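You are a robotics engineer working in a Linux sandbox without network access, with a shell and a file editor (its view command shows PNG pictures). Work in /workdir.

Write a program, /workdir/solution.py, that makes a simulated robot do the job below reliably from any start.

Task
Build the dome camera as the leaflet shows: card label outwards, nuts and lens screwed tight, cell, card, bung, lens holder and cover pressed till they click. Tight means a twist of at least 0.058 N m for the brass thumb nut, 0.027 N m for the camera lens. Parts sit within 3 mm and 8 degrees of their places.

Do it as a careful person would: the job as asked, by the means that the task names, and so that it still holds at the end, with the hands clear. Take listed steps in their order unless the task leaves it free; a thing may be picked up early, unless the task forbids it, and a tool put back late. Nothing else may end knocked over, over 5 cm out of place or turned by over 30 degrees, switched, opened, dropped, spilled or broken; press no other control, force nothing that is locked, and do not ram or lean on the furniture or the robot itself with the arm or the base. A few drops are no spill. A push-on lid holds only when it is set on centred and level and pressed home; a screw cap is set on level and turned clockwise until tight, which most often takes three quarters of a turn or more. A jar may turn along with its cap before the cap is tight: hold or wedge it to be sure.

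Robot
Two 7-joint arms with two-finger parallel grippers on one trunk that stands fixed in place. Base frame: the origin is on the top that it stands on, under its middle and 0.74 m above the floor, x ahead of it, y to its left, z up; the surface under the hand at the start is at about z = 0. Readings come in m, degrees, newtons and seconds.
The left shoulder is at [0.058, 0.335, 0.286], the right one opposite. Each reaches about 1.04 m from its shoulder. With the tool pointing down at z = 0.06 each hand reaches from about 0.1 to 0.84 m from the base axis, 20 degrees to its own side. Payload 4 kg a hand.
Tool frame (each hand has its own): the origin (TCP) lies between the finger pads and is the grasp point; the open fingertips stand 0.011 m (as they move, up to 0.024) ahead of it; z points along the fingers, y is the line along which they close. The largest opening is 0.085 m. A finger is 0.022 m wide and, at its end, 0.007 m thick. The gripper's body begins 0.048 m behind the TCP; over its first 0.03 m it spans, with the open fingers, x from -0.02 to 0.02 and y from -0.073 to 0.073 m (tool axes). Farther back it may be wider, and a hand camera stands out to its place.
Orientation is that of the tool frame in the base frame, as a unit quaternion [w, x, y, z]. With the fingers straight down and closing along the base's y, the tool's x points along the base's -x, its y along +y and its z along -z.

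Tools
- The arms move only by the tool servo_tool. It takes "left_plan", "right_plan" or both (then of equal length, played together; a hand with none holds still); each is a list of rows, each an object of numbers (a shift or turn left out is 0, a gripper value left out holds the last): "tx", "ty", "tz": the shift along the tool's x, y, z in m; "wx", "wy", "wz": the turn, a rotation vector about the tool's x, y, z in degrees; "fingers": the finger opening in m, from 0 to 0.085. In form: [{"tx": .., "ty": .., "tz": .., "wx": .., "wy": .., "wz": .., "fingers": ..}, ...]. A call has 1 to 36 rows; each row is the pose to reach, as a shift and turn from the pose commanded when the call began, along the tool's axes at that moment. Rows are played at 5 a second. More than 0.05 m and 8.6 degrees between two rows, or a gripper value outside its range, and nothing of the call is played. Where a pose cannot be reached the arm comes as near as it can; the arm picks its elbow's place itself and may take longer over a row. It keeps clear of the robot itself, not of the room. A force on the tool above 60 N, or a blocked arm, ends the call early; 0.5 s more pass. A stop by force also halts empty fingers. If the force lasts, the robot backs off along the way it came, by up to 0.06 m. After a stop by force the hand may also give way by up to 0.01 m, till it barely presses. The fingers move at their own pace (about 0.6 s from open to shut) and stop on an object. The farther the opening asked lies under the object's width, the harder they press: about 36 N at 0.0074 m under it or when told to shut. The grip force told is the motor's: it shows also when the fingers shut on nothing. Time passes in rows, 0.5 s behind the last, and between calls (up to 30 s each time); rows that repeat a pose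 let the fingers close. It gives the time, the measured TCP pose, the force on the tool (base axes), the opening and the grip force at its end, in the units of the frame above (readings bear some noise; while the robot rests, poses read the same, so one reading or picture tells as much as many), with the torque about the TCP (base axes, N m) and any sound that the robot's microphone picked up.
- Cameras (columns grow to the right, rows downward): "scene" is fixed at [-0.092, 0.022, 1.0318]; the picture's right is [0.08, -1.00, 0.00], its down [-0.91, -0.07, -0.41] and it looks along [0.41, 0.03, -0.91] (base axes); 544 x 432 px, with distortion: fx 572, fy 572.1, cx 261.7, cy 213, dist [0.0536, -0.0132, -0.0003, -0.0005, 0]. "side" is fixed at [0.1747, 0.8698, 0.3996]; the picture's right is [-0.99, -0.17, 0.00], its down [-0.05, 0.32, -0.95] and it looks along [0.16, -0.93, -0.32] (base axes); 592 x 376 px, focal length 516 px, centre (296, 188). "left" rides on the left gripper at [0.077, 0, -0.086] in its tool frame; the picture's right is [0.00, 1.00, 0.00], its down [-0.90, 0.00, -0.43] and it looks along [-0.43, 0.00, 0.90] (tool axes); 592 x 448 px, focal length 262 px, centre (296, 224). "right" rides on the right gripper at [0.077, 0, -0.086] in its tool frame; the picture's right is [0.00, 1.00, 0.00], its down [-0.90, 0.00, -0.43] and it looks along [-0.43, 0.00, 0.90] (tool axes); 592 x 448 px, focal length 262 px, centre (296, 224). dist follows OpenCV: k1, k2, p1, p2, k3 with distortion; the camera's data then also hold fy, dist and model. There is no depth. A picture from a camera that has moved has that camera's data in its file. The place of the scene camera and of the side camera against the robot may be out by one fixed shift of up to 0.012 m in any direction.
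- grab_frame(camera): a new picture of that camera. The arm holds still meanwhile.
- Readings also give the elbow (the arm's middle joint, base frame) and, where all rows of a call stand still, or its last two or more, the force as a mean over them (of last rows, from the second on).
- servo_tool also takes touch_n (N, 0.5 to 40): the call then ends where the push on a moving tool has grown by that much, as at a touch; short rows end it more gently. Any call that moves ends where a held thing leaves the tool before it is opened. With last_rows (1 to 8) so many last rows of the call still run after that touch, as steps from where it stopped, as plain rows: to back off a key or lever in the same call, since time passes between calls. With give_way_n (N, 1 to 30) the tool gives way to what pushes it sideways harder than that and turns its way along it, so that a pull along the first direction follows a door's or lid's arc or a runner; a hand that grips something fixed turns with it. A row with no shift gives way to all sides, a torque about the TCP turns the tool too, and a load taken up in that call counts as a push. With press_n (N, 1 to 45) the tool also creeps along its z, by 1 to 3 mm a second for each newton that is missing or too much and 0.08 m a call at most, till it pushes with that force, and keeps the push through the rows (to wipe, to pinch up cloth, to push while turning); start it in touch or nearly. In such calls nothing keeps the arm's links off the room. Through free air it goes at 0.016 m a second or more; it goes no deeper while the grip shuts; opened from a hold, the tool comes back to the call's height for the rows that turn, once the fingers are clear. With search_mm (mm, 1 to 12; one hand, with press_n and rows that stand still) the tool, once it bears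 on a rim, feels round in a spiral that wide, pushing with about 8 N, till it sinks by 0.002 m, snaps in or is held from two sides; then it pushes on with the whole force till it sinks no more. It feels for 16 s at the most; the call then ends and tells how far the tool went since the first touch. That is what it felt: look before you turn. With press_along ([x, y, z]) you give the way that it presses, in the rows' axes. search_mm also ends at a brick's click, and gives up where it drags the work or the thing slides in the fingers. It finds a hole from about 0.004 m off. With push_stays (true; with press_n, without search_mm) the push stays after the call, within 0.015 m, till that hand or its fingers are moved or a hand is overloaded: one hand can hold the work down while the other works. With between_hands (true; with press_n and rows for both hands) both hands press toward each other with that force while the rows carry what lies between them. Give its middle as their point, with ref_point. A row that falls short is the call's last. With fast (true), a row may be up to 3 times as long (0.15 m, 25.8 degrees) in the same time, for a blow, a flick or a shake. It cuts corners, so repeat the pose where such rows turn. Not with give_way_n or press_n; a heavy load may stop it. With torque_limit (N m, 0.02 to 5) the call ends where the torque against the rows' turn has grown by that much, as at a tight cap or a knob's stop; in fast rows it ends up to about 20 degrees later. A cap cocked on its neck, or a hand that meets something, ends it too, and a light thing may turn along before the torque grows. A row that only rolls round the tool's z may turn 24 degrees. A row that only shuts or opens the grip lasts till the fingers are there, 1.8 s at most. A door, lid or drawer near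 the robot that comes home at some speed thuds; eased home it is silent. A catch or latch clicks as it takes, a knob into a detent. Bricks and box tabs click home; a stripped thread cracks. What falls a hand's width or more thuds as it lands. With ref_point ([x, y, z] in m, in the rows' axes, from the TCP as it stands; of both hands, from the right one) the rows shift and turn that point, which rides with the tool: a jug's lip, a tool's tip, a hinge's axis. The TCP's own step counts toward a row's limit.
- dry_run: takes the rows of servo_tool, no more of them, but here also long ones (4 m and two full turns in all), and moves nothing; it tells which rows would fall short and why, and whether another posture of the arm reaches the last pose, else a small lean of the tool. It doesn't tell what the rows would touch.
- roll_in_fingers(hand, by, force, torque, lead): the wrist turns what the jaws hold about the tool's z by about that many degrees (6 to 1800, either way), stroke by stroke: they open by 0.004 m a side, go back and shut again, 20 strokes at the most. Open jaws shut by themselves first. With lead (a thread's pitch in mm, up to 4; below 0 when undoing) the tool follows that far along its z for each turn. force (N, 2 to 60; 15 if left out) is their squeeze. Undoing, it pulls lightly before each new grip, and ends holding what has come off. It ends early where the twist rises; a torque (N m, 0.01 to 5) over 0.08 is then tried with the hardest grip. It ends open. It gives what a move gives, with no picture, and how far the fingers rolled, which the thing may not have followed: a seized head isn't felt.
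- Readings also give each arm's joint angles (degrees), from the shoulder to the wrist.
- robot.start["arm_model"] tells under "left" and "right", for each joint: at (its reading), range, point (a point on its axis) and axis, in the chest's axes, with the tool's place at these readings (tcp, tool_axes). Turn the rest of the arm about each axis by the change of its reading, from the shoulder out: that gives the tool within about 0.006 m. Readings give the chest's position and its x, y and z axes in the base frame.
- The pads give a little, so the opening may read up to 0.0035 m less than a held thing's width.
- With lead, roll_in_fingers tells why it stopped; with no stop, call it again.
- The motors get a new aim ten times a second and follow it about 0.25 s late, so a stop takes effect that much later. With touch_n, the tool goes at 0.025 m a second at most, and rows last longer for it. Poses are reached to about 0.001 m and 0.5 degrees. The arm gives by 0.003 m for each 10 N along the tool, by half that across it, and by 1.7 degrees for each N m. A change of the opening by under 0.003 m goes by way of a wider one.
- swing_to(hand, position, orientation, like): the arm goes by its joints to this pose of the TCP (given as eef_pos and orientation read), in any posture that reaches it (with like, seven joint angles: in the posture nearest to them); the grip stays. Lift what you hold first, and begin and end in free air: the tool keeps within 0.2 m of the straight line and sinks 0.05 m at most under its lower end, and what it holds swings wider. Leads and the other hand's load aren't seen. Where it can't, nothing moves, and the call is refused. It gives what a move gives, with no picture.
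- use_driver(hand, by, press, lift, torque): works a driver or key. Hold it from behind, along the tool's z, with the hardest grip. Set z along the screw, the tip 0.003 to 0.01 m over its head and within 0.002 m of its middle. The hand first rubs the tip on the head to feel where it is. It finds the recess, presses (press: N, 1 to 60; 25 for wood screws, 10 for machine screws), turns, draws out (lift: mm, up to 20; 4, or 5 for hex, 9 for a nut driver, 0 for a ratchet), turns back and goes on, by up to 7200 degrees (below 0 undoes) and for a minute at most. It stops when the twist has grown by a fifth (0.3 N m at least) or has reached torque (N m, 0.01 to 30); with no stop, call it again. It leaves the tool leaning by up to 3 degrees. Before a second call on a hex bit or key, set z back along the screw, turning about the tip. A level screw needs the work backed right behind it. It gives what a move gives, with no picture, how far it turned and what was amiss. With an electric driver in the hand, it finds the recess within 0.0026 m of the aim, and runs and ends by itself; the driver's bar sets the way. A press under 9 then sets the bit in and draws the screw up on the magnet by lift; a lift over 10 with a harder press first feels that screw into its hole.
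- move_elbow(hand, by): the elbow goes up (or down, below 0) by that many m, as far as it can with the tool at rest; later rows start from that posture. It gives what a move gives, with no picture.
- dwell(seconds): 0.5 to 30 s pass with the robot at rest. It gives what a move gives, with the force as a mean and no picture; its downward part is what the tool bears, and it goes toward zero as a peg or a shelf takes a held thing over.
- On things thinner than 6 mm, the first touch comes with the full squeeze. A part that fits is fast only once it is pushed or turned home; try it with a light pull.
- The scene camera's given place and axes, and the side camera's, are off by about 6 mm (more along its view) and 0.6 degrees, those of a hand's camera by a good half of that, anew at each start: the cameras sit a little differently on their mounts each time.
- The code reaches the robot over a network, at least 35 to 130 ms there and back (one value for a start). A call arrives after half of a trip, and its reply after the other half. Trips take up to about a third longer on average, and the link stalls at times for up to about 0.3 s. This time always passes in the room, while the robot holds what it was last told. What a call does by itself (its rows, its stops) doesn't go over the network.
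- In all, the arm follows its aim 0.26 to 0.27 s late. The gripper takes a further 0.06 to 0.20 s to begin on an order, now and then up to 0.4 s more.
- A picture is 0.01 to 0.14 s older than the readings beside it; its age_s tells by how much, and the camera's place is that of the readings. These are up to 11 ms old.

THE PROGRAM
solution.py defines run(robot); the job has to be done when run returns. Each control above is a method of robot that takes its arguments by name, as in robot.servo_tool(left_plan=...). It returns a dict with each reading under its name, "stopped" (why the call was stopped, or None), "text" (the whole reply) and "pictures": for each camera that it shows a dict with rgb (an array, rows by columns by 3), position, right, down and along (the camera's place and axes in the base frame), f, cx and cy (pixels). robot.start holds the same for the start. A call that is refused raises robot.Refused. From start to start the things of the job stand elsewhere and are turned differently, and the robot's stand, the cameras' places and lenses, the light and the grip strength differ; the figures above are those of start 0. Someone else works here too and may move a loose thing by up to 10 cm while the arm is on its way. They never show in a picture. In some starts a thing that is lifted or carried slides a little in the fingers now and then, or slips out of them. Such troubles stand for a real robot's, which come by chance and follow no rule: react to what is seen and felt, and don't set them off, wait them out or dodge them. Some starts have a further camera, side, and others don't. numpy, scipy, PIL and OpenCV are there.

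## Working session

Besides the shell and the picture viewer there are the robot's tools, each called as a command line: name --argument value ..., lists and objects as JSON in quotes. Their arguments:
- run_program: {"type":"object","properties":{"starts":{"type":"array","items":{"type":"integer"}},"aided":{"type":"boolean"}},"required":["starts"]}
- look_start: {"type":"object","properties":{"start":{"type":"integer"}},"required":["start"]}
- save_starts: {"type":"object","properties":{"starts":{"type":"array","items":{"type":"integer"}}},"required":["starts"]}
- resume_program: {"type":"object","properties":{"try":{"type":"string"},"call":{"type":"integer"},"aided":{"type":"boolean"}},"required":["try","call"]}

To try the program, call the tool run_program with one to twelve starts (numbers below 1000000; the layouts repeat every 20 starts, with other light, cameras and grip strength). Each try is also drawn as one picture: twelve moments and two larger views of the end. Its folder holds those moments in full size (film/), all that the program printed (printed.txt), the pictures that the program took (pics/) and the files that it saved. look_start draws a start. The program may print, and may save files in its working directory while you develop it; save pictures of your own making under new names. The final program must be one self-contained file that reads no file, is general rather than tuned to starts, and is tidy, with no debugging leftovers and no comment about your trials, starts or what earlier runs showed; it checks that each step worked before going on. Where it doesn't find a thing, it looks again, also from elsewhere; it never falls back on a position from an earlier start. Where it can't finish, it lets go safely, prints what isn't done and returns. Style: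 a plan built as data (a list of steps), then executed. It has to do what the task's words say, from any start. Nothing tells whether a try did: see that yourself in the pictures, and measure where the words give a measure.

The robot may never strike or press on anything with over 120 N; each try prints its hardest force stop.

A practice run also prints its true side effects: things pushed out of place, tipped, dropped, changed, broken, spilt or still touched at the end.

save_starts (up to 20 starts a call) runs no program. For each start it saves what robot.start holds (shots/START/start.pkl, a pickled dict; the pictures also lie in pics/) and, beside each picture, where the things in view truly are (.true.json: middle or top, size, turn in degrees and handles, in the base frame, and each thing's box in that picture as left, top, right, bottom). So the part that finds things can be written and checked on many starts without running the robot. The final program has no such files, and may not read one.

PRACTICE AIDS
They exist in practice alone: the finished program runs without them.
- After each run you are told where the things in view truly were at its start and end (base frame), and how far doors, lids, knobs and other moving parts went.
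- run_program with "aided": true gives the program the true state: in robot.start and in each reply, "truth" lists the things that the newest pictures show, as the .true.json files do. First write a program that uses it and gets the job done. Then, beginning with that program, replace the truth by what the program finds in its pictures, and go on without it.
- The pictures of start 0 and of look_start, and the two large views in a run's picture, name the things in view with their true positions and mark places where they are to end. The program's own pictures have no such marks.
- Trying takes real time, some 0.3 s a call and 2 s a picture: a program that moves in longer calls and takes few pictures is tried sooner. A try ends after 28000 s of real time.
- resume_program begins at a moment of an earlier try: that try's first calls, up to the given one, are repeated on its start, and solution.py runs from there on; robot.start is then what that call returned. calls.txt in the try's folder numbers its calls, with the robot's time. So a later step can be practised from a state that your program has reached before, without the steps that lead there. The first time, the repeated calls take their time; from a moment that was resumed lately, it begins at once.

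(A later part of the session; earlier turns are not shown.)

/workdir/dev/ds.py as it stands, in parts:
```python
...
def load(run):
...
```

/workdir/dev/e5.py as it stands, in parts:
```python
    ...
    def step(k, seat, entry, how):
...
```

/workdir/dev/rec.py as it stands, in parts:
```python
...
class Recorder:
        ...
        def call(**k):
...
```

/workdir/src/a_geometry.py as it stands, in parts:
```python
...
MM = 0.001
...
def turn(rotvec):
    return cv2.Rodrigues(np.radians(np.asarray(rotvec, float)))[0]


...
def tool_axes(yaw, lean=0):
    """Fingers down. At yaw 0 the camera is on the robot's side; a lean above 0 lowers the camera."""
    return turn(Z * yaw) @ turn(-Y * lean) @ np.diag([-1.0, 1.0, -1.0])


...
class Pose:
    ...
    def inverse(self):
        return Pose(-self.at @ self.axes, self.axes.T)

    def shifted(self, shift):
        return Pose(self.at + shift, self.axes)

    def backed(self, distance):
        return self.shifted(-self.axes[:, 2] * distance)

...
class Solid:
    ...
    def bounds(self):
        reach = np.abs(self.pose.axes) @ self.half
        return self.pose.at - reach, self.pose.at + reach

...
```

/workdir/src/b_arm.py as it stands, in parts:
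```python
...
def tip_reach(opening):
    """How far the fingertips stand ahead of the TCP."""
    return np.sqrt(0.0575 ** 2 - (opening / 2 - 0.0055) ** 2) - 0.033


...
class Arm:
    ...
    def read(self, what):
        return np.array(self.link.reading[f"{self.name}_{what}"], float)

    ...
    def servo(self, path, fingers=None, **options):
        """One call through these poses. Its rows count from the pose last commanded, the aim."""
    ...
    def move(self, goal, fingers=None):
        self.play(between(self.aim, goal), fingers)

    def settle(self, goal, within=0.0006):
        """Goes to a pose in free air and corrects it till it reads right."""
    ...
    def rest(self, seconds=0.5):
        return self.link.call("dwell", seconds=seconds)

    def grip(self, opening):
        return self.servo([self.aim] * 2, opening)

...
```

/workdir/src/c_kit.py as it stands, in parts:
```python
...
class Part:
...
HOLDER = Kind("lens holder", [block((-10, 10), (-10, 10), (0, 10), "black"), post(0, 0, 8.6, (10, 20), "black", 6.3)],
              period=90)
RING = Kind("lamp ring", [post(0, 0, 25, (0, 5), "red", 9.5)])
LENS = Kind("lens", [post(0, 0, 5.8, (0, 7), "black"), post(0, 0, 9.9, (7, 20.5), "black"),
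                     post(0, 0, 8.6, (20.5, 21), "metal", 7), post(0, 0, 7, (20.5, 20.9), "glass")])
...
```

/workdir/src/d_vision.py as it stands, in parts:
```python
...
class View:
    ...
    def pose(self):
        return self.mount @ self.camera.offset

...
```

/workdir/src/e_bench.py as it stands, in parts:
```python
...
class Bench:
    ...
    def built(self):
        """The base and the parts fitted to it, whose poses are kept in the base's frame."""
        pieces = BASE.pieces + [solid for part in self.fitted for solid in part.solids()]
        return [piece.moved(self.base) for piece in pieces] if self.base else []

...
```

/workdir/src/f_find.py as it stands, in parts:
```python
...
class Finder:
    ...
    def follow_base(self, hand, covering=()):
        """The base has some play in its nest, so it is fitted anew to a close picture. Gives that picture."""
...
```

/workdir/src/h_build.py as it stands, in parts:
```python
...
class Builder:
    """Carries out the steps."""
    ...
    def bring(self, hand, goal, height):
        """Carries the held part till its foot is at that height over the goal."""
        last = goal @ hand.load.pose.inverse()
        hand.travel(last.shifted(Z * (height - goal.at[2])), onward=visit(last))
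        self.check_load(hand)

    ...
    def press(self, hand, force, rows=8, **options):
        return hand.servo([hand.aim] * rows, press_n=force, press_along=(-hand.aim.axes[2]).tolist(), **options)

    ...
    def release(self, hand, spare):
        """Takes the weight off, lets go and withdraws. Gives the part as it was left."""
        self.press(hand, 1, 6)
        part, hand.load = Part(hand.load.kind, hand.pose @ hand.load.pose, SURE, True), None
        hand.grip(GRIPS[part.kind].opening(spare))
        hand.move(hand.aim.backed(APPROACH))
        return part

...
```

```bash
cd /workdir && ./lx 012_start1 "STEP 14" 40; for s in 1 4 11; do echo == $s; ./lx 011_start$s "STEP 14" 24 "^# (ident|to_seat|shift|pick|follow)"; done
```

```text
# === STEP 14 lens call 619 t 1493.4
# identify 2 views: lens [ 411.6 -235.7 18.5] tilt 0 yaw 0.0 s 0.65 ERR [-0.4 0.3 -0.5] true tilt 0 yaw -166
# to_seat left grasp [ 411.6 -235.7 42.3] yaw 90 tilt 0 goal [ 0. 0. 48.2] yaw 90
# shift_of [0. 0.6 0. ] score 0.59 ERR [-0.4 0.9 -0.5] true tilt 0 yaw -166
631 t1510 l 1 touch_n: 4 p [ 411.9 -234.4 42. ] yaw 90.1 tilt 0.2 F [-0.4, 0.3, 1.1] Tz 0.03 op 32.6 g 0 
636 t1516 l 1 touch_n: 12 p [ 410.9 -235.1 62.6] yaw 90.1 tilt 0.3 F [0.6, 0.5, -0.5] Tz 0.01 op 19.6 g 37 
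# pick width 19.6 foot 87.8
# follow_base [269.9 -18.9 0. ] yaw -0.42 score 0.45
645 t1527 l 6 press_n: 1 p [270.6 -18.7 90.1] yaw 89.7 tilt 0.2 F [0.9, 0.3, -0.3] Tz 0.0 op 19.6 g 38 
646 t1529 l 6 press_n: 1 p [270.4 -18.7 88. ] yaw 89.7 tilt 0.2 F [0.1, 0.9, 0.1] Tz 0.03 op 19.6 g 37 
647 t1531 l 6 press_n: 2 p [270.4 -19.1 85. ] yaw 89.7 tilt 0.2 F [-0.2, 0.7, 5.2] Tz 0.0 op 19.6 g 37 heard: pop
648 t1532 l 6 press_n: 4 p [270.4 -19.2 85. ] yaw 89.7 tilt 0.2 F [-0.7, -0.2, 2.3] Tz -0.02 op 19.6 g 36 
649 t1534 l 6 press_n: 8 p [270.5 -19.3 84.9] yaw 89.7 tilt 0.0 F [-0.9, 2.1, 7.4] Tz 0.02 op 19.6 g 37 
650 t1536 l 6 press_n: 12 p [270.6 -19.5 84.8] yaw 89.7 tilt 0.1 F [-2.3, 3.2, 11.5] Tz -0.01 op 19.6 g 36 
651 t1538 l 6 press_n: 2 p [270.4 -19.2 85.1] yaw 89.7 tilt 0.2 F [1.1, 0.0, 0.6] Tz -0.01 op 19.6 g 37 
652 t1599 roll_ l 0 by: 900, torque: 0.04, lead: 0.5 p [270.2 -18.5 85.3] yaw -91.1 tilt 0.7 F [0.1, -0.1, -0.5] Tz 0.0 op 29.8 g 0 fingers rolled: 900.0, strokes: 6
653 t1651 roll_ l 0 by: 900, torque: 0.04, lead: 0.5 p [270.3 -18.7 85. ] yaw -32.6 tilt 1.3 F [-0.6, 0.4, -1.0] Tz 0.02 op 29.8 g 0 TIGHT fingers rolled: 501.0, strokes: 5
655 t1654 l 6 press_n: 2 p [270.3 -18.7 83.8] yaw -32.6 tilt 1.3 F [-0.6, -1.2, 0.4] Tz 0.0 op 20.1 g 37 
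656 t1656 l 6 press_n: 4 p [270.4 -19. 83.6] yaw -32.6 tilt 1.3 F [-0.7, 0.6, 5.5] Tz 0.01 op 20.1 g 37 
657 t1658 l 6 press_n: 8 p [270.5 -19.2 83.6] yaw -32.6 tilt 1.3 F [-0.9, 1.4, 8.3] Tz 0.02 op 20.1 g 37 
658 t1659 l 6 press_n: 12 p [270.6 -19.1 83.4] yaw -32.6 tilt 1.4 F [-1.0, 1.3, 11.3] Tz 0.01 op 20.1 g 37 
659 t1661 l 6 press_n: 1 p [270.6 -19.1 83.8] yaw -32.6 tilt 1.3 F [-0.8, 0.9, -0.2] Tz 0.0 op 20.1 g 36 
661 t1674 roll_ l 0 by: 120, torque: 0.04, lead: 0.5 p [270.7 -19. 82.6] yaw -39.4 tilt 1.4 F [-0.5, 0.3, -0.7] Tz 0.0 op 30.3 g 0 TIGHT fingers rolled: 2.0, strokes: 2
662 t1685 roll_ l 0 by: 120, torque: 0.06, lead: 0.5 p [270.7 -19.1 82.5] yaw -44.4 tilt 1.4 F [0.0, 0.8, 0.0] Tz 0.02 op 29.6 g 0 TIGHT fingers rolled: 2.0, strokes: 2
663 t1696 roll_ l 0 by: 120, torque: 0.08, lead: 0.5 p [270.7 -19. 82.5] yaw -51.3 tilt 1.4 F [0.0, 0.1, 0.2] Tz -0.01 op 29.1 g 0 TIGHT fingers rolled: 2.0, strokes: 2
664 t1708 roll_ l 0 by: 120, torque: 0.1, lead: 0.5 p [270.8 -19.3 82.6] yaw -58.9 tilt 1.6 F [-0.3, -0.5, -0.3] Tz 0.0 op 29.5 g 0 TIGHT fingers rolled: 2.0, strokes: 2
665 t1719 roll_ l 0 by: 120, torque: 0.14, lead: 0.5 p [270.9 -19.6 82.8] yaw -68.6 tilt 1.6 F [-0.9, 0.0, -0.1] Tz 0.03 op 29.5 g 0 TIGHT fingers rolled: 2.0, strokes: 2
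667 t1722 l 6 press_n: 2 p [270.9 -19.7 82.7] yaw -68.4 tilt 1.6 F [-0.8, 0.2, 2.2] Tz 0.01 op 19.7 g 37 
668 t1724 l 6 press_n: 4 p [270.9 -19.7 82.6] yaw -68.4 tilt 1.6 F [-1.0, 1.0, 5.5] Tz 0.0 op 19.7 g 37 
669 t1726 l 6 press_n: 8 p [270.9 -19.7 82.5] yaw -68.6 tilt 1.7 F [-0.9, 0.7, 7.0] Tz -0.04 op 19.7 g 37 
670 t1728 l 6 press_n: 12 p [271. -20. 82.2] yaw -68.4 tilt 1.6 F [-0.5, 1.5, 11.9] Tz 0.03 op 19.7 g 37 
671 t1729 l 6 press_n: 1 p [270.9 -19.5 82.5] yaw -68.4 tilt 1.6 F [-1.5, -0.3, 3.5] Tz 0.03 op 19.7 g 36 
672 t1731 l 6 press_n: 1 p [270.9 -19.7 82.5] yaw -68.4 tilt 1.6 F [0.1, -0.7, 3.0] Tz -0.01 op 19.7 g 36 
# follow_base [269.8 -19. 0. ] yaw -0.35 score 0.37
# === STEP 15 collar call 676 t 1734.4
# identify 2 views: collar [ 393.3 -149.7 17. ] tilt 0 yaw 0.0 s 0.62 ERR [0.3 0.3 0. ] true tilt 0 yaw 130
# to_seat left grasp [ 393.3 -149.7 37.7] yaw 150 tilt 0 goal [ 0. 0. 50.2] yaw 150
# shift_of [-0.3 -0.2 0. ] score 0.52 ERR [0. 0.1 0. ] true tilt 0 yaw 130
692 t1761 l 1 touch_n: 4 p [ 392.8 -149.6 38.1] yaw 149.7 tilt 0.1 F [0.1, 0.0, -0.3] Tz 0.02 op 43.0 g 0 
695 t1764 l 1 touch_n: 12 p [ 392.9 -149.3 58. ] yaw 149.7 tilt 0.1 F [-0.3, -0.1, -0.2] Tz 0.01 op 30.5 g 37 
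== 1
# === STEP 14 lens call 600 t 1466.3
613 t1482 l 1 touch_n: 4 p [ 411.7 -235.8 42.2] yaw 0.1 tilt 0.0 F [0.7, -0.2, 0.4] Tz 0.01 op 32.2 g 0 
616 t1486 l 1 touch_n: 12 p [ 412.3 -236.6 63.7] yaw 0.1 tilt 0.1 F [0.1, -0.3, -0.5] Tz 0.0 op 19.7 g 37 
625 t1497 l 8 touch_n: 3 p [268.3 -20. 85. ] yaw 1.1 tilt 0.1 F [0.0, 0.1, -0.1] Tz 0.02 op 19.7 g 37 S6: touch heard: pop, S6: "touch"
626 t1505 l 5 press_n: 6, search_mm: 3 p [269.3 -17.8 85.2] yaw 0.9 tilt 1.2 F [-0.3, -1.1, 0.0] Tz 0.01 op 19.7 g 37 S5: sank
627 t1507 l 6 press_n: 2 p [269.3 -17.9 85. ] yaw 0.9 tilt 1.2 F [0.3, -0.2, 2.5] Tz 0.0 op 19.7 g 36 
628 t1567 roll_ l 0 by: 1440, torque: 0.04, lead: 0.8 p [269.8 -17.3 84.5] yaw -98.8 tilt 1.7 F [0.0, -0.1, 0.3] Tz -0.02 op 29.7 g 0 fingers rolled: 820.0, strokes: 6
629 t1630 roll_ l 0 by: 720, torque: 0.04, lead: 0.8 p [268.6 -18.1 84.2] yaw 59.5 tilt 1.4 F [-0.3, -0.4, 0.0] Tz 0.02 op 29.7 g 0 TIGHT fingers rolled: 604.0, strokes: 6
# confirm ok ERR [-0.7 0.1 -1.3] true tilt 0 yaw -165
# === STEP 15 collar call 633 t 1633.5
645 t1650 l 1 touch_n: 4 p [ 393. -149.5 38.9] yaw 149.7 tilt 0.3 F [1.0, 0.3, 1.1] Tz -0.01 op 42.3 g 0 
649 t1654 l 1 touch_n: 12 p [ 392.9 -149.5 58.1] yaw 149.7 tilt 0.2 F [-1.1, 0.0, -0.6] Tz 0.03 op 30.8 g 36 
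658 t1667 l 14 touch_n: 3 p [269.2 -19.2 83. ] yaw 150.3 tilt 0.2 F [-0.3, 0.1, 0.6] Tz 0.05 op 30.8 g 37 S12: touch heard: snap, S12: "touch"
659 t1669 l 6 press_n: 1 p [269.2 -19.2 83. ] yaw 150.3 tilt 0.2 F [1.0, 0.4, 0.5] Tz -0.03 op 30.8 g 37 
# confirm ok ERR [-1.3 0.2 -2.8] true tilt 0 yaw 131
# === STEP 16 cover call 663 t 1672.3
680 t1706 r 1 touch_n: 4 p [ 443.8 -373. 82.2] yaw 135.0 tilt 0.2 F [0.4, -0.4, -0.7] Tz 0.0 op 65.5 g 0 
686 t1713 r 1 touch_n: 12 p [ 444.2 -372.8 102.8] yaw 135.0 tilt 0.3 F [-0.3, 0.2, -1.8] Tz 0.02 op 55.5 g 37 
695 t1725 r 9 touch_n: 3 p [267.9 -18. 94.1] yaw 135.2 tilt 0.5 F [-1.7, 0.7, -0.5] Tz 0.02 op 55.5 g 36 S7: touch 
696 t1727 r 5 press_n: 6, search_mm: 3 p [266.7 -17.2 92.1] yaw 135.4 tilt 0.3 F [-1.2, -0.6, 0.2] Tz 0.01 op 55.5 g 36 S5: sank
697 t1729 r 6 press_n: 1 p [266.7 -17.2 92.1] yaw 135.4 tilt 0.3 F [0.3, 0.7, -0.3] Tz 0.0 op 55.5 g 36 
# END 1735.5
== 4
# === STEP 14 lens call 637 t 1477.1
651 t1495 l 1 touch_n: 4 p [ 439.9 -117.2 41.9] yaw 90.2 tilt 0.3 F [0.4, 0.3, -0.6] Tz -0.02 op 31.5 g 0 
654 t1498 l 1 touch_n: 12 p [ 440.8 -117.6 62.3] yaw 90.2 tilt 0.3 F [0.4, 0.6, 0.3] Tz -0.05 op 19.3 g 42 
660 t1506 l 8 touch_n: 3 p [318.9 -68.8 88.2] yaw 90.6 tilt 0.1 F [-0.1, 0.3, -1.4] Tz -0.01 op 19.3 g 42 S5: touch 
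661 t1516 l 5 press_n: 6, search_mm: 3 p [317.6 -69.5 84.3] yaw 90.9 tilt 0.9 F [0.9, 0.9, -0.1] Tz -0.01 op 19.3 g 41 S5: sank
662 t1518 l 6 press_n: 2 p [317.7 -69.5 84.3] yaw 90.9 tilt 0.9 F [-0.1, -0.9, 0.7] Tz 0.0 op 19.3 g 42 
663 t1580 roll_ l 0 by: 1440, torque: 0.04, lead: 0.8 p [318.5 -70. 82.9] yaw -89.2 tilt 0.6 F [-0.1, -0.3, -0.2] Tz -0.01 op 29.5 g 0 fingers rolled: 900.0, strokes: 6
664 t1631 roll_ l 0 by: 720, torque: 0.04, lead: 0.8 p [318.4 -69.7 83.3] yaw -31.1 tilt 0.8 F [-0.7, -0.3, 0.0] Tz -0.04 op 29.6 g 0 TIGHT fingers rolled: 502.0, strokes: 5
# confirm ok ERR [-0.3 0.4 -1.3] true tilt 0 yaw 83
# === STEP 15 collar call 668 t 1634.7
683 t1654 l 1 touch_n: 4 p [ 414.6 -204.1 37.8] yaw 89.8 tilt 0.3 F [0.1, -0.1, 0.0] Tz 0.0 op 42.5 g 0 
686 t1657 l 1 touch_n: 12 p [ 413.8 -203.6 57.5] yaw 89.8 tilt 0.3 F [0.8, -0.6, -1.1] Tz 0.01 op 30.8 g 41 
695 t1670 l 14 touch_n: 3 p [319.2 -69.8 83.1] yaw 90.8 tilt 0.1 F [-0.3, 0.5, 0.4] Tz -0.05 op 30.8 g 42 S13: touch heard: snap, S13: "touch"
696 t1672 l 6 press_n: 1 p [319.2 -69.5 83.1] yaw 90.8 tilt 0.1 F [0.3, 0.7, 0.3] Tz -0.01 op 30.8 g 42 
# TROUBLE in confirm : it is not seen in its place
# TROUBLE in fit : it is not seen in its place
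727 t1708 l 1 touch_n: 4 p [319.4 -69.5 83.4] yaw 15.7 tilt 0.2 F [0.4, -0.3, -0.4] Tz -0.02 op 43.1 g 0 
730 t1712 l 1 touch_n: 12 p [319. -69.8 103.4] yaw 15.7 tilt 0.2 F [0.1, 0.3, -0.6] Tz 0.03 op 30.0 g 42 
736 t1720 l 14 touch_n: 3 p [318.9 -70.7 83.3] yaw 15.7 tilt 0.2 F [0.6, 0.4, 0.6] Tz -0.02 op 30.0 g 42 S12: touch 
737 t1724 l 5 press_n: 6, search_mm: 3 p [319.4 -70.6 83.3] yaw 15.7 tilt 0.2 F [-0.8, -0.8, 0.6] Tz -0.01 op 30.0 g 43 S5: sank
738 t1725 l 6 press_n: 1 p [319.4 -70.6 83.3] yaw 15.7 tilt 0.2 F [0.4, 0.5, 0.6] Tz 0.01 op 30.0 g 42 
# confirm ok ERR [-0.5 1.4 -2.8] true tilt 0 yaw -89
# === STEP 16 cover call 748 t 1738.2
764 t1768 r 1 touch_n: 4 p [ 420.9 -363.7 83.2] yaw -74.9 tilt 0.1 F [-0.6, -0.3, -1.2] Tz 0.05 op 65.0 g 0 
== 11
# === STEP 14 lens call 694 t 1633.5
709 t1652 l 1 touch_n: 4 p [ 475.4 -188.2 41.7] yaw 179.8 tilt 0.5 F [0.6, 0.7, 0.2] Tz 0.0 op 31.9 g 0 
712 t1655 l 1 touch_n: 12 p [ 476.2 -188.6 62.5] yaw 179.8 tilt 0.4 F [-0.2, -0.1, 1.0] Tz -0.01 op 19.5 g 26 
720 t1666 l 8 touch_n: 3 p [319.8 -69.8 84.3] yaw -179.5 tilt 0.4 F [0.4, -0.9, 1.0] Tz 0.02 op 19.5 g 27 S8: touch heard: pop, S8: "touch"
721 t1676 l 5 press_n: 6, search_mm: 3 p [320.2 -71.9 83.6] yaw -179.4 tilt 0.7 F [-0.4, 1.4, 2.2] Tz 0.0 op 19.5 g 28 S5: sank
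722 t1678 l 6 press_n: 2 p [320.2 -71.9 83.7] yaw -179.4 tilt 0.7 F [-0.4, 0.3, 1.7] Tz 0.01 op 19.5 g 27 
723 t1741 roll_ l 0 by: 1440, torque: 0.04, lead: 0.8 p [322. -70.8 83.6] yaw -79.7 tilt 1.1 F [0.7, 0.2, -0.6] Tz 0.03 op 29.5 g 0 fingers rolled: 980.0, strokes: 6
724 t1792 roll_ l 0 by: 720, torque: 0.04, lead: 0.8 p [321. -71.8 83.5] yaw 58.2 tilt 1.3 F [0.1, -1.1, -0.1] Tz 0.01 op 29.5 g 0 TIGHT fingers rolled: 450.0, strokes: 5
# confirm ok ERR [-1.2 0.8 -1.3] true tilt 0 yaw 101
# === STEP 15 collar call 728 t 1795.6
740 t1814 l 1 touch_n: 4 p [485.9 94.5 36.9] yaw 150.3 tilt 0.0 F [0.5, 0.4, 0.1] Tz 0.03 op 42.2 g 0 
746 t1821 l 1 touch_n: 12 p [486.1 94.6 58. ] yaw 150.3 tilt 0.1 F [0.1, 0.4, 0.4] Tz 0.0 op 30.6 g 27 
755 t1834 l 14 touch_n: 3 p [319.6 -70.9 83. ] yaw 149.9 tilt 0.1 F [-0.8, 0.5, 0.5] Tz 0.01 op 30.6 g 27 S13: touch heard: snap, S13: "touch"
756 t1836 l 6 press_n: 1 p [319.7 -70.9 82.9] yaw 149.9 tilt 0.1 F [-0.7, 0.0, 2.3] Tz -0.01 op 30.6 g 26 
# confirm ok ERR [ 0.3 0.6 -2.8] true tilt 0 yaw -159
# === STEP 16 cover call 760 t 1839.4
778 t1869 r 1 touch_n: 4 p [ 418.6 -364.7 82.3] yaw -74.9 tilt 0.1 F [0.1, 0.6, 0.3] Tz 0.03 op 65.6 g 0 
783 t1874 r 1 touch_n: 12 p [ 419.6 -365.4 102.5] yaw -75.2 tilt 0.3 F [-0.4, -0.2, -1.0] Tz -0.01 op 55.8 g 27 
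791 t1886 r 9 touch_n: 3 p [319.8 -70.3 89.7] yaw -75.2 tilt 0.2 F [0.0, 0.1, -0.1] Tz 0.02 op 55.8 g 27 S9: touch 
792 t1888 r 8 press_n: 8 p [320.1 -70. 88.6] yaw -75.2 tilt 0.2 F [1.0, 1.0, 5.2] Tz -0.01 op 55.8 g 27 heard: snap
793 t1890 r 6 press_n: 1 p [319.7 -70.3 88.8] yaw -75.0 tilt 0.3 F [1.3, 2.3, -2.5] Tz 0.06 op 55.8 g 27 
# END 1896.1
```

```bash
cd /workdir && cat > dev/e8.py <<'E'

def experiment(R, plan):
    note = R.note
    def ramp(s, hand, forces):
        for f in forces: s.press(hand, f, 6)
    def roll(s, hand, by, force, torque, lead):
        r = s.link.call('roll_in_fingers', hand=hand.name, by=by, force=force, torque=torque, lead=lead); hand.aim = hand.pose; return r
    def fit(s, move, step):
        hand, bench = move.hand, s.bench; k = step.kind
        s.bring(hand, bench.base @ move.goal, max(solid.bounds[1][2] for solid in bench.built()) + 0.012)
        s.finder.follow_base(hand); s.link.sounds.clear()
        last = bench.base @ move.goal @ hand.load.pose.inverse()
        hand.settle(last.shifted(Z * (step.mouth + 3 - step.height) * MM), 0.0004)
        if k is HOLDER: ramp(s, hand, (3, 8))
        if k is RING: ramp(s, hand, (3, 4))
        if k is LENS:
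            for i in range(12):
                if hand.foot > 0.0535: s.press(hand, 1, 2)
            hand.grip(0.026); hand.rest(2); s.finder.follow_base(hand)
            hand.move(hand.aim.shifted(Z * (0.0503 - hand.foot)))
            hand.load = None; z = hand.pose.at[2]
            for by, force in ((90, 2), (90, 2), (180, 4), (180, 4), (180, 8), (180, 8), (180, 15), (180, 15), (720, 6), (360, 15)):
                s.link.sounds.clear()
                r = roll(s, hand, by, force, 0.06, 0.5)
                if 'pop' in s.link.sounds:
                    hand.grip(0.036); yaw = hand.aim.yaw
                    hand.move(Pose(last.at * [1, 1, 0] + Z * 0.057, tool_axes(yaw)).backed(tip_reach(0.036)))
                    hand.servo([hand.aim.shifted(-Z * 0.002 * i) for i in range(1, 6)], touch_n=3)
                    ramp(s, hand, (4, 1)); hand.settle(Pose(last.at * [1, 1, 0] + Z * z, tool_axes(yaw))); hand.grip(0.028)
            hand.grip(0.03); hand.move(hand.aim.backed(0.04), 0.038)
        else: s.release(hand, 4)
        s.finder.follow_base(hand); bench.fitted.append(Part(k, move.goal))
    Builder.fit = fit
    del plan[3:]
E
./build dev/rec.py dev/run1.py dev/e8.py
```

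```text
1761 solution.py
```

resume_program --try "011_start1" --call 532 --aided true

```text
start 1: the program ran to its end; ended at 1739 s after 195 calls; force stops 0; side effects: none; picture: runs/016_start1/film.png
truly, at the start (base frame, m): drying capsule middle [0.241, 0.327, 0.02], turned 134.0 degrees; blue circuit board middle [0.285, 0.145, 0.023], turned -90.0 degrees; green sensor board middle [0.285, 0.245, 0.02], turned -90.0 degrees; board spacer middle [0.102, 0.202, 0.006], turned 152.0 degrees; board spacer middle [0.395, -0.054, 0.014], turned 18.0 degrees; board spacer middle [0.178, -0.049, 0.014], turned -150.0 degrees; night lamp ring middle [0.28, -0.155, 0.02], turned -90.0 degrees; lens collar middle [0.394, -0.151, 0.017], turned 130.0 degrees; clock cell middle [0.184, 0.348, 0.021], turned 165.0 degrees; memory card middle [0.205, 0.23, 0.024], turned -90.0 degrees; cable hole bung middle [0.374, 0.183, 0.018], turned -28.0 degrees; brass thumb nut middle [0.1, -0.106, 0.005], turned 109.0 degrees; brass thumb nut middle [0.276, -0.341, 0.013], turned -121.0 degrees; brass thumb nut middle [0.129, 0.068, 0.005], turned -82.0 degrees; lens holder middle [0.119, -0.148, 0.01], turned -119.0 degrees; camera lens middle [0.412, -0.237, 0.019], turned -166.0 degrees
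truly, at the end (base frame, m): drying capsule middle [0.276, 0.026, 0.026], turned 135.0 degrees; blue circuit board middle [0.269, -0.019, 0.025], turned -90.0 degrees; green sensor board middle [0.27, -0.019, 0.036], turned -90.0 degrees; board spacer middle [0.25, 0.001, 0.028], turned 19.0 degrees; night lamp ring middle [0.27, -0.019, 0.05], turned -91.0 degrees; lens collar middle [0.393, -0.15, 0.017], turned 130.0 degrees; clock cell middle [0.275, -0.064, 0.028], turned 165.0 degrees; memory card middle [0.224, -0.019, 0.032], turned -90.0 degrees; cable hole bung middle [0.315, -0.041, 0.026], turned -29.0 degrees; brass thumb nut middle [0.291, -0.019, 0.04], turned 115.0 degrees; brass thumb nut middle [0.249, -0.039, 0.04], turned -110.0 degrees; brass thumb nut middle [0.25, 0.001, 0.04], turned -92.0 degrees; lens holder middle [0.27, -0.019, 0.045], turned -89.0 degrees; camera lens middle [0.27, -0.019, 0.059], turned 51.0 degrees; dome cover middle [0.445, -0.375, 0.05], turned -94.0 degrees
The dome camera is built.
```

```bash
cd /workdir; ./lx 016_start1 "STEP 14" 70 "^# (ident|to_seat|shift|pick)"
```

```text
# === STEP 14 lens call 595 t 1454.7
608 t1474 l 1 touch_n: 4 p [ 411.5 -235.3 42. ] yaw 90.0 tilt 0.3 F [-0.6, -0.6, 0.3] Tz -0.03 op 32.7 g 0 
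611 t1478 l 1 touch_n: 12 p [ 412. -235.2 62.3] yaw 90.0 tilt 0.2 F [0.7, -0.5, 0.4] Tz -0.01 op 19.4 g 37 
# follow_base [269.9 -19. 0. ] yaw -0.49 score 0.38 ERR [ -6.1 -0. -26. ] true tilt 0 yaw -90
617 t1486 l 2 press_n: 1 p [269.8 -18.6 92.2] yaw 89.5 tilt 0.2 F [0.1, 0.0, 0.2] Tz 0.01 op 19.4 g 37 
618 t1487 l 2 press_n: 1 p [269.9 -18.9 91.1] yaw 89.5 tilt 0.2 F [0.1, -0.4, 0.1] Tz 0.03 op 19.4 g 37 
619 t1488 l 2 press_n: 1 p [270. -19. 91.3] yaw 89.5 tilt 0.2 F [0.1, -0.1, -1.7] Tz 0.01 op 19.4 g 36 
620 t1489 l 2 press_n: 1 p [269.8 -18.9 90.3] yaw 89.5 tilt 0.2 F [-0.1, 0.5, -0.8] Tz -0.02 op 19.4 g 37 
621 t1490 l 2 press_n: 1 p [269.7 -18.8 89.2] yaw 89.5 tilt 0.2 F [-0.9, 0.7, -0.1] Tz -0.01 op 19.4 g 37 
622 t1491 l 2 press_n: 1 p [269.9 -19. 89.1] yaw 89.5 tilt 0.2 F [0.7, -0.3, 2.1] Tz -0.01 op 19.4 g 37 
623 t1492 l 2 press_n: 1 p [269.8 -18.8 89. ] yaw 89.5 tilt 0.2 F [0.7, 0.2, 1.1] Tz 0.01 op 19.4 g 37 
624 t1493 l 2 press_n: 1 p [269.8 -18.6 87.8] yaw 89.5 tilt 0.2 F [0.9, -0.4, 0.3] Tz 0.01 op 19.4 g 37 
625 t1494 l 2 press_n: 1 p [269.8 -18.6 87.6] yaw 89.5 tilt 0.2 F [-0.7, 0.7, -0.3] Tz 0.0 op 19.4 g 37 
# follow_base [269.6 -18.6 0. ] yaw -0.49 score 0.43 ERR [ -6.4 0.4 -26. ] true tilt 0 yaw -90
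631 t1505 roll_ l 0 by: 90, force: 2, torque: 0.06, lead: 0.5 p [270.3 -18.9 84.5] yaw 59.0 tilt 0.1 F [-0.6, 0.0, 0.9] Tz 0.02 op 19.4 g 37 it has come off its thread and is still held hear
634 t1509 l 5 touch_n: 3 p [269.6 -19.1 76. ] yaw 59.0 tilt 0.2 F [0.2, 0.1, 0.5] Tz 0.02 op 36.7 g 0 S4: touch heard: snap, S4: "touch"
635 t1511 l 6 press_n: 4 p [269.7 -19.1 76. ] yaw 59.0 tilt 0.2 F [-0.3, 1.7, 5.5] Tz 0.0 op 36.7 g 0 
636 t1512 l 6 press_n: 1 p [269.6 -19.1 76. ] yaw 59.0 tilt 0.1 F [0.1, -0.1, 3.1] Tz 0.04 op 36.7 g 0 
640 t1523 roll_ l 0 by: 90, force: 2, torque: 0.06, lead: 0.5 p [269.9 -18.6 84.5] yaw -30.7 tilt 0.2 F [-0.5, -0.3, 1.4] Tz 0.0 op 29.6 g 0 heard: pop, fingers rolled: 90.0, strokes: 2
643 t1526 l 5 touch_n: 3 p [269.3 -18.9 76. ] yaw -30.9 tilt 0.3 F [-0.6, -0.5, 0.7] Tz 0.0 op 36.5 g 0 S4: touch heard: snap, S4: "touch"
644 t1528 l 6 press_n: 4 p [269.4 -19. 76. ] yaw -30.7 tilt 0.3 F [0.4, 2.2, 5.4] Tz -0.01 op 36.5 g 1 
645 t1530 l 6 press_n: 1 p [269.4 -19. 76. ] yaw -30.7 tilt 0.3 F [0.0, 0.5, 2.2] Tz 0.02 op 36.5 g 0 
650 t1537 roll_ l 0 by: 180, force: 4, torque: 0.06, lead: 0.5 p [270.2 -19.3 84.1] yaw -61.3 tilt 0.1 F [0.0, 0.1, 1.0] Tz -0.02 op 19.5 g 37 it has come off its thread and is still held he
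653 t1541 l 5 touch_n: 3 p [269.7 -18.9 76.1] yaw -61.3 tilt 0.0 F [0.2, 0.8, 0.0] Tz 0.01 op 36.7 g 0 S4: touch heard: snap, S4: "touch"
654 t1543 l 6 press_n: 4 p [269.7 -18.8 76.1] yaw -61.3 tilt 0.1 F [-0.1, 1.2, 3.1] Tz -0.01 op 36.7 g 0 
655 t1544 l 6 press_n: 1 p [269.7 -18.8 76.1] yaw -61.3 tilt 0.1 F [-0.2, 0.5, 1.7] Tz 0.01 op 36.7 g 0 
658 t1559 roll_ l 0 by: 180, force: 4, torque: 0.06, lead: 0.5 p [269.6 -18.3 83.7] yaw 88.7 tilt 0.3 F [-0.5, 0.5, -0.8] Tz 0.0 op 19.6 g 37 it has come off its thread and is still held hea
661 t1563 l 5 touch_n: 3 p [270.3 -19.1 76.1] yaw 88.8 tilt 0.3 F [-0.2, -0.7, 0.5] Tz -0.01 op 36.5 g 0 S4: touch heard: snap, S4: "touch"
662 t1565 l 6 press_n: 4 p [270.2 -19.2 76.1] yaw 88.8 tilt 0.2 F [0.5, 1.4, 4.8] Tz -0.03 op 36.5 g 0 
663 t1567 l 6 press_n: 1 p [269.2 -19. 75.8] yaw 88.8 tilt 0.2 F [0.0, 0.4, 2.7] Tz -0.07 op 36.5 g 0 
667 t1574 roll_ l 0 by: 180, force: 8, torque: 0.06, lead: 0.5 p [269.5 -18.5 83.8] yaw 58.2 tilt 0.3 F [-0.8, 0.8, 0.8] Tz -0.01 op 19.6 g 36 it has come off its thread and is still held he
670 t1577 l 5 touch_n: 3 p [270.9 -19.5 75.8] yaw 58.0 tilt 0.3 F [-0.7, 0.1, 0.0] Tz -0.01 op 36.5 g 0 S4: touch heard: snap, S4: "touch"
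671 t1579 l 6 press_n: 4 p [271. -19.6 75.8] yaw 58.2 tilt 0.3 F [-0.3, 1.3, 2.6] Tz 0.01 op 36.5 g 0 
672 t1581 l 6 press_n: 1 p [271. -19.6 75.8] yaw 58.0 tilt 0.3 F [-1.4, 0.1, 3.5] Tz 0.02 op 36.5 g 0 
676 t1588 roll_ l 0 by: 180, force: 8, torque: 0.06, lead: 0.5 p [269.6 -18.6 84.5] yaw 17.5 tilt 0.0 F [1.0, -0.7, 0.4] Tz -0.01 op 19.5 g 37 it has come off its thread and is still held he
679 t1592 l 5 touch_n: 3 p [270.2 -19.1 76. ] yaw 17.4 tilt 0.0 F [0.1, -0.2, 0.1] Tz -0.03 op 36.2 g 0 S4: touch heard: snap, S4: "touch"
680 t1593 l 6 press_n: 4 p [270.3 -19.2 76. ] yaw 17.4 tilt 0.0 F [0.2, 1.3, 2.7] Tz 0.01 op 36.2 g 0 
681 t1595 l 6 press_n: 1 p [270.3 -19.1 76. ] yaw 17.4 tilt 0.0 F [-0.5, 0.0, 1.7] Tz -0.01 op 36.2 g 0 
684 t1602 roll_ l 0 by: 180, force: 15, torque: 0.06, lead: 0.5 p [269.9 -19.4 83.6] yaw -23.2 tilt 0.2 F [-0.1, -0.3, -0.6] Tz 0.0 op 19.8 g 37 it has come off its thread and is still held 
687 t1605 l 5 touch_n: 3 p [270.2 -17.8 76. ] yaw -23.3 tilt 0.2 F [-0.2, 0.1, 0.2] Tz -0.03 op 36.4 g 0 S4: touch heard: snap, S4: "touch"
688 t1607 l 6 press_n: 4 p [270. -18.7 76.1] yaw -23.3 tilt 0.2 F [-0.8, 1.6, 5.9] Tz 0.0 op 36.4 g 0 
689 t1609 l 6 press_n: 1 p [270. -18.6 76.1] yaw -23.3 tilt 0.3 F [-0.9, 0.0, -0.8] Tz -0.01 op 36.4 g 0 
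692 t1628 roll_ l 0 by: 180, force: 15, torque: 0.06, lead: 0.5 p [270. -18.5 84.3] yaw -83.1 tilt 0.3 F [0.6, -0.3, -0.4] Tz 0.01 op 29.0 g 0 heard: pop, fingers rolled: 180.0, strokes: 2
695 t1631 l 5 touch_n: 3 p [269.5 -18.7 76. ] yaw -83.1 tilt 0.2 F [0.1, 1.2, -0.3] Tz 0.04 op 36.5 g 0 S4: touch heard: snap, S4: "touch"
696 t1633 l 6 press_n: 4 p [269.4 -18.8 76. ] yaw -83.1 tilt 0.1 F [-0.6, 1.0, 4.7] Tz 0.01 op 36.5 g 0 
697 t1634 l 6 press_n: 1 p [269.5 -18.8 76. ] yaw -83.1 tilt 0.2 F [0.1, 0.5, 3.0] Tz 0.01 op 36.5 g 0 
703 t1695 roll_ l 0 by: 720, force: 6, torque: 0.06, lead: 0.5 p [270.2 -19.1 84.2] yaw -83.1 tilt 0.4 F [0.0, 0.4, 0.3] Tz -0.04 op 29.3 g 0 heard: pop, fingers rolled: 720.0, strokes: 5
706 t1698 l 5 touch_n: 3 p [269.2 -18.4 76.1] yaw -83.1 tilt 0.3 F [0.0, 0.8, 1.2] Tz -0.01 op 36.4 g 0 S5: touch heard: snap, S5: "touch"
707 t1700 l 6 press_n: 4 p [269.2 -18.4 76.1] yaw -83.1 tilt 0.3 F [-1.2, 1.4, 4.3] Tz -0.01 op 36.4 g 0 
708 t1702 l 6 press_n: 1 p [269.2 -18.4 76.1] yaw -83.1 tilt 0.3 F [-0.9, 0.4, 2.4] Tz -0.02 op 36.4 g 0 
713 t1719 roll_ l 0 by: 360, force: 15, torque: 0.06, lead: 0.5 p [270.1 -19.1 84.5] yaw 66.2 tilt 0.2 F [0.1, 0.1, -0.1] Tz -0.01 op 19.8 g 36 it has come off its thread and is still held h
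716 t1722 l 5 touch_n: 3 p [269.8 -18.8 76. ] yaw 66.2 tilt 0.2 F [-0.5, -0.1, 1.2] Tz 0.0 op 36.3 g 0 S4: touch heard: snap, S4: "touch"
717 t1724 l 6 press_n: 4 p [269.8 -18.9 76. ] yaw 66.2 tilt 0.3 F [-0.2, 1.4, 4.1] Tz 0.0 op 36.3 g 0 
718 t1726 l 6 press_n: 1 p [269.8 -18.9 76. ] yaw 66.2 tilt 0.2 F [-1.4, 0.4, 2.9] Tz -0.01 op 36.3 g 0 
# follow_base [269.4 -18.6 0. ] yaw -0.04 score 0.39 ERR [ -6.6 0.4 -26. ] true tilt 0 yaw -90
# END 1738.8
```

```bash
cd /workdir
python - <<'E'
s=open('dev/e8.py').read()
a=s.index("            for by, force in"); b=s.index("            hand.grip(0.03); hand.move")
new='''            def resnap():
                if 'pop' in s.link.sounds:
                    hand.grip(0.036); yaw = hand.aim.yaw
                    hand.move(Pose(last.at * [1, 1, 0] + Z * 0.057, tool_axes(yaw)).backed(tip_reach(0.036)))
                    hand.servo([hand.aim.shifted(-Z * 0.002 * i) for i in range(1, 6)], touch_n=3)
                    ramp(s, hand, (1,)); s.link.sounds.clear(); return True
            def home(w=0.023):
                hand.move(Pose(last.at * [1, 1, 0] + Z * (z + 0.001), tool_axes(120)), w); hand.settle(hand.aim); s.link.sounds.clear()
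            for shut, force, pressed in ((0.0, 5, False), (0.016, 5, False), (0.016, 5, True), (0.0, 8, True), (0.018, 8, True), (0.016, 12, True)):
                note('variant', shut, force, pressed); home()
                if pressed: hand.servo([hand.aim] * 8, shut, press_n=force)
                else: hand.grip(shut)
                if resnap(): continue
                s.press(hand, force, 6)
                if resnap(): continue
                hand.servo([hand.aim @ Pose(np.zeros(3), turn(Z * 20 * i)) for i in range(1, 7)], press_n=force, torque_limit=0.1)
                if resnap(): continue
                hand.grip(0.026)
                resnap()
'''
open('dev/e8.py','w').write(s[:a]+new+s[b:])
E
./build dev/rec.py dev/run1.py dev/e8.py
```

```text
1772 solution.py
```

resume_program --try "011_start1" --call 532 --aided true

```text
start 1: the program ran to its end; ended at 1590 s after 154 calls; force stops 0; side effects: none; picture: runs/017_start1/film.png
truly, at the start (base frame, m): drying capsule middle [0.241, 0.327, 0.02], turned 134.0 degrees; blue circuit board middle [0.285, 0.145, 0.023], turned -90.0 degrees; green sensor board middle [0.285, 0.245, 0.02], turned -90.0 degrees; board spacer middle [0.102, 0.202, 0.006], turned 152.0 degrees; board spacer middle [0.395, -0.054, 0.014], turned 18.0 degrees; board spacer middle [0.178, -0.049, 0.014], turned -150.0 degrees; night lamp ring middle [0.28, -0.155, 0.02], turned -90.0 degrees; lens collar middle [0.394, -0.151, 0.017], turned 130.0 degrees; clock cell middle [0.184, 0.348, 0.021], turned 165.0 degrees; memory card middle [0.205, 0.23, 0.024], turned -90.0 degrees; cable hole bung middle [0.374, 0.183, 0.018], turned -28.0 degrees; brass thumb nut middle [0.1, -0.106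, 0.005], turned 109.0 degrees; brass thumb nut middle [0.276, -0.341, 0.013], turned -121.0 degrees; brass thumb nut middle [0.129, 0.068, 0.005], turned -82.0 degrees; lens holder middle [0.119, -0.148, 0.01], turned -119.0 degrees; camera lens middle [0.412, -0.237, 0.019], turned -166.0 degrees
truly, at the end (base frame, m): drying capsule middle [0.276, 0.026, 0.026], turned 134.0 degrees; blue circuit board middle [0.27, -0.019, 0.025], turned -90.0 degrees; green sensor board middle [0.27, -0.019, 0.036], turned -90.0 degrees; board spacer middle [0.25, 0.001, 0.028], turned 19.0 degrees; night lamp ring middle [0.271, -0.02, 0.05], turned -58.0 degrees; lens collar middle [0.393, -0.15, 0.017], turned 130.0 degrees; clock cell middle [0.275, -0.064, 0.028], turned 165.0 degrees; memory card middle [0.224, -0.019, 0.032], turned -91.0 degrees; cable hole bung middle [0.315, -0.042, 0.026], turned -29.0 degrees; brass thumb nut middle [0.291, -0.019, 0.04], turned 115.0 degrees; brass thumb nut middle [0.25, -0.039, 0.04], turned -111.0 degrees; brass thumb nut middle [0.25, 0.001, 0.04], turned -92.0 degrees; lens holder middle [0.27, -0.019, 0.045], turned -90.0 degrees; camera lens middle [0.27, -0.019, 0.061], turned -45.0 degrees; dome cover middle [0.445, -0.374, 0.05], turned -94.0 degrees
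The dome camera is built.
```

```bash
cd /workdir; ./lg 017_start1 "variant" 90 170 "PIC|dwell|^# (press|follow)|op (23|22|36|35)\.[0-9] g 0 $" | sed -E "s/, 'press_along': \[[^]]*\]//; s/ heard: .*//; s/servo //"
```

```text
# variant 0.0 5 False
636 t1508 l 2 p [269.6 -19.2 85.3] yaw 120.3 tilt 0.3 F [-0.2, -0.3, 0.1] Tz 0.01 op 19.9 g 37 {'heard': 'pop'}
639 t1511 l 5 {'touch_n': 3} p [270.5 -19.1 75.9] yaw 120.3 tilt 0.3 F [0.1, 0.2, 1.4] Tz -0.01 op 36.5 g 0 S4: touch {'heard': 'snap', 'S4': "touch"}
# variant 0.016 5 False
643 t1517 l 2 p [269.9 -18.9 84.2] yaw 119.7 tilt 0.3 F [-0.7, -0.8, 0.3] Tz -0.02 op 19.7 g 17 
644 t1518 l 6 {'press_n': 5} p [269.9 -18.9 84.2] yaw 119.7 tilt 0.3 F [-0.8, 0.7, 4.6] Tz -0.03 op 19.7 g 17 
645 t1522 l 6 {'press_n': 5, 'torque_limit': 0.1} p [269.9 -19.2 83.6] yaw -0.1 tilt 0.4 F [0.9, 0.2, 5.5] Tz 0.0 op 19.7 g 17 {'heard': 'pop'}
648 t1526 l 5 {'touch_n': 3} p [269.6 -18.9 76. ] yaw -0.1 tilt 0.3 F [0.5, -0.6, 0.5] Tz 0.01 op 36.3 g 0 S3: touch {'heard': 'snap', 'S3': "touch"}
# variant 0.016 5 True
654 t1536 l 8 {'press_n': 5} p [270.2 -19.3 83.9] yaw 119.9 tilt 0.3 F [-0.4, 1.2, 5.1] Tz -0.02 op 20.2 g 18 
655 t1538 l 6 {'press_n': 5} p [270.3 -19.3 83.9] yaw 119.9 tilt 0.3 F [-1.1, 0.7, 4.7] Tz -0.03 op 20.2 g 18 
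656 t1542 l 6 {'press_n': 5, 'torque_limit': 0.1} p [269.5 -19.5 83.6] yaw -0.0 tilt 0.3 F [0.3, 0.6, 5.7] Tz -0.01 op 20.2 g 17 {'heard': 'pop'}
659 t1545 l 5 {'touch_n': 3} p [270.6 -18.4 76. ] yaw 0.0 tilt 0.4 F [0.4, -0.8, 0.5] Tz 0.01 op 36.3 g 0 S3: touch {'heard': 'snap', 'S3': "touch"}
# variant 0.0 8 True
663 t1554 l 8 {'press_n': 8} p [270. -19.8 83.9] yaw 119.9 tilt 0.3 F [-0.7, 2.1, 7.3] Tz -0.02 op 20.0 g 36 {'heard': 'pop'}
666 t1558 l 5 {'touch_n': 3} p [269.9 -17.7 76. ] yaw 119.9 tilt 0.1 F [-0.4, -0.4, 0.9] Tz -0.04 op 36.5 g 0 S3: touch {'heard': 'snap', 'S3': "touch"}
# variant 0.018 8 True
670 t1565 l 8 {'press_n': 8} p [270.6 -19.6 83. ] yaw 119.9 tilt 0.5 F [-1.3, 0.0, 7.8] Tz -0.01 op 19.9 g 9 {'heard': 'pop'}
673 t1568 l 5 {'touch_n': 3} p [269.6 -18. 76.2] yaw 119.9 tilt 0.4 F [0.4, -0.8, 0.9] Tz -0.02 op 36.0 g 0 S2: touch {'heard': 'snap', 'S2': "touch"}
# variant 0.016 12 True
677 t1574 l 8 {'press_n': 12} p [270.4 -20.2 82.8] yaw 120.3 tilt 0.3 F [-0.8, 1.7, 12.8] Tz 0.01 op 19.5 g 17 {'heard': 'pop'}
679 t1578 l 1 p [269.2 -17.7 76.1] yaw 120.3 tilt 0.3 F [-0.7, 0.2, 3.4] Tz 0.0 op 36.3 g 0 {'heard': 'snap'}
680 t1578 l 5 {'touch_n': 3} p [269.1 -17.5 76.1] yaw 120.3 tilt 0.3 F [0.3, 0.5, 0.7] Tz -0.01 op 36.3 g 0 S2: touch  S2: touch
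682 t1582 l 2 p [269.3 -18.2 76.6] yaw 120.3 tilt 0.3 F [0.0, -0.6, 2.4] Tz 0.0 op 29.8 g 1 
683 t1583 l 1 p [268.3 -18.3 116.2] yaw 120.3 tilt 0.3 F [0.2, -0.6, -0.2] Tz -0.03 op 37.5 g 0 
686 t1590 l 16 p [337.4 379.4 518.5] yaw -156.9 tilt 0.6 F [-0.4, -0.8, -0.5] Tz 0.03 op 37.5 g 0 
# END 1590.0 cpu 16.23
```

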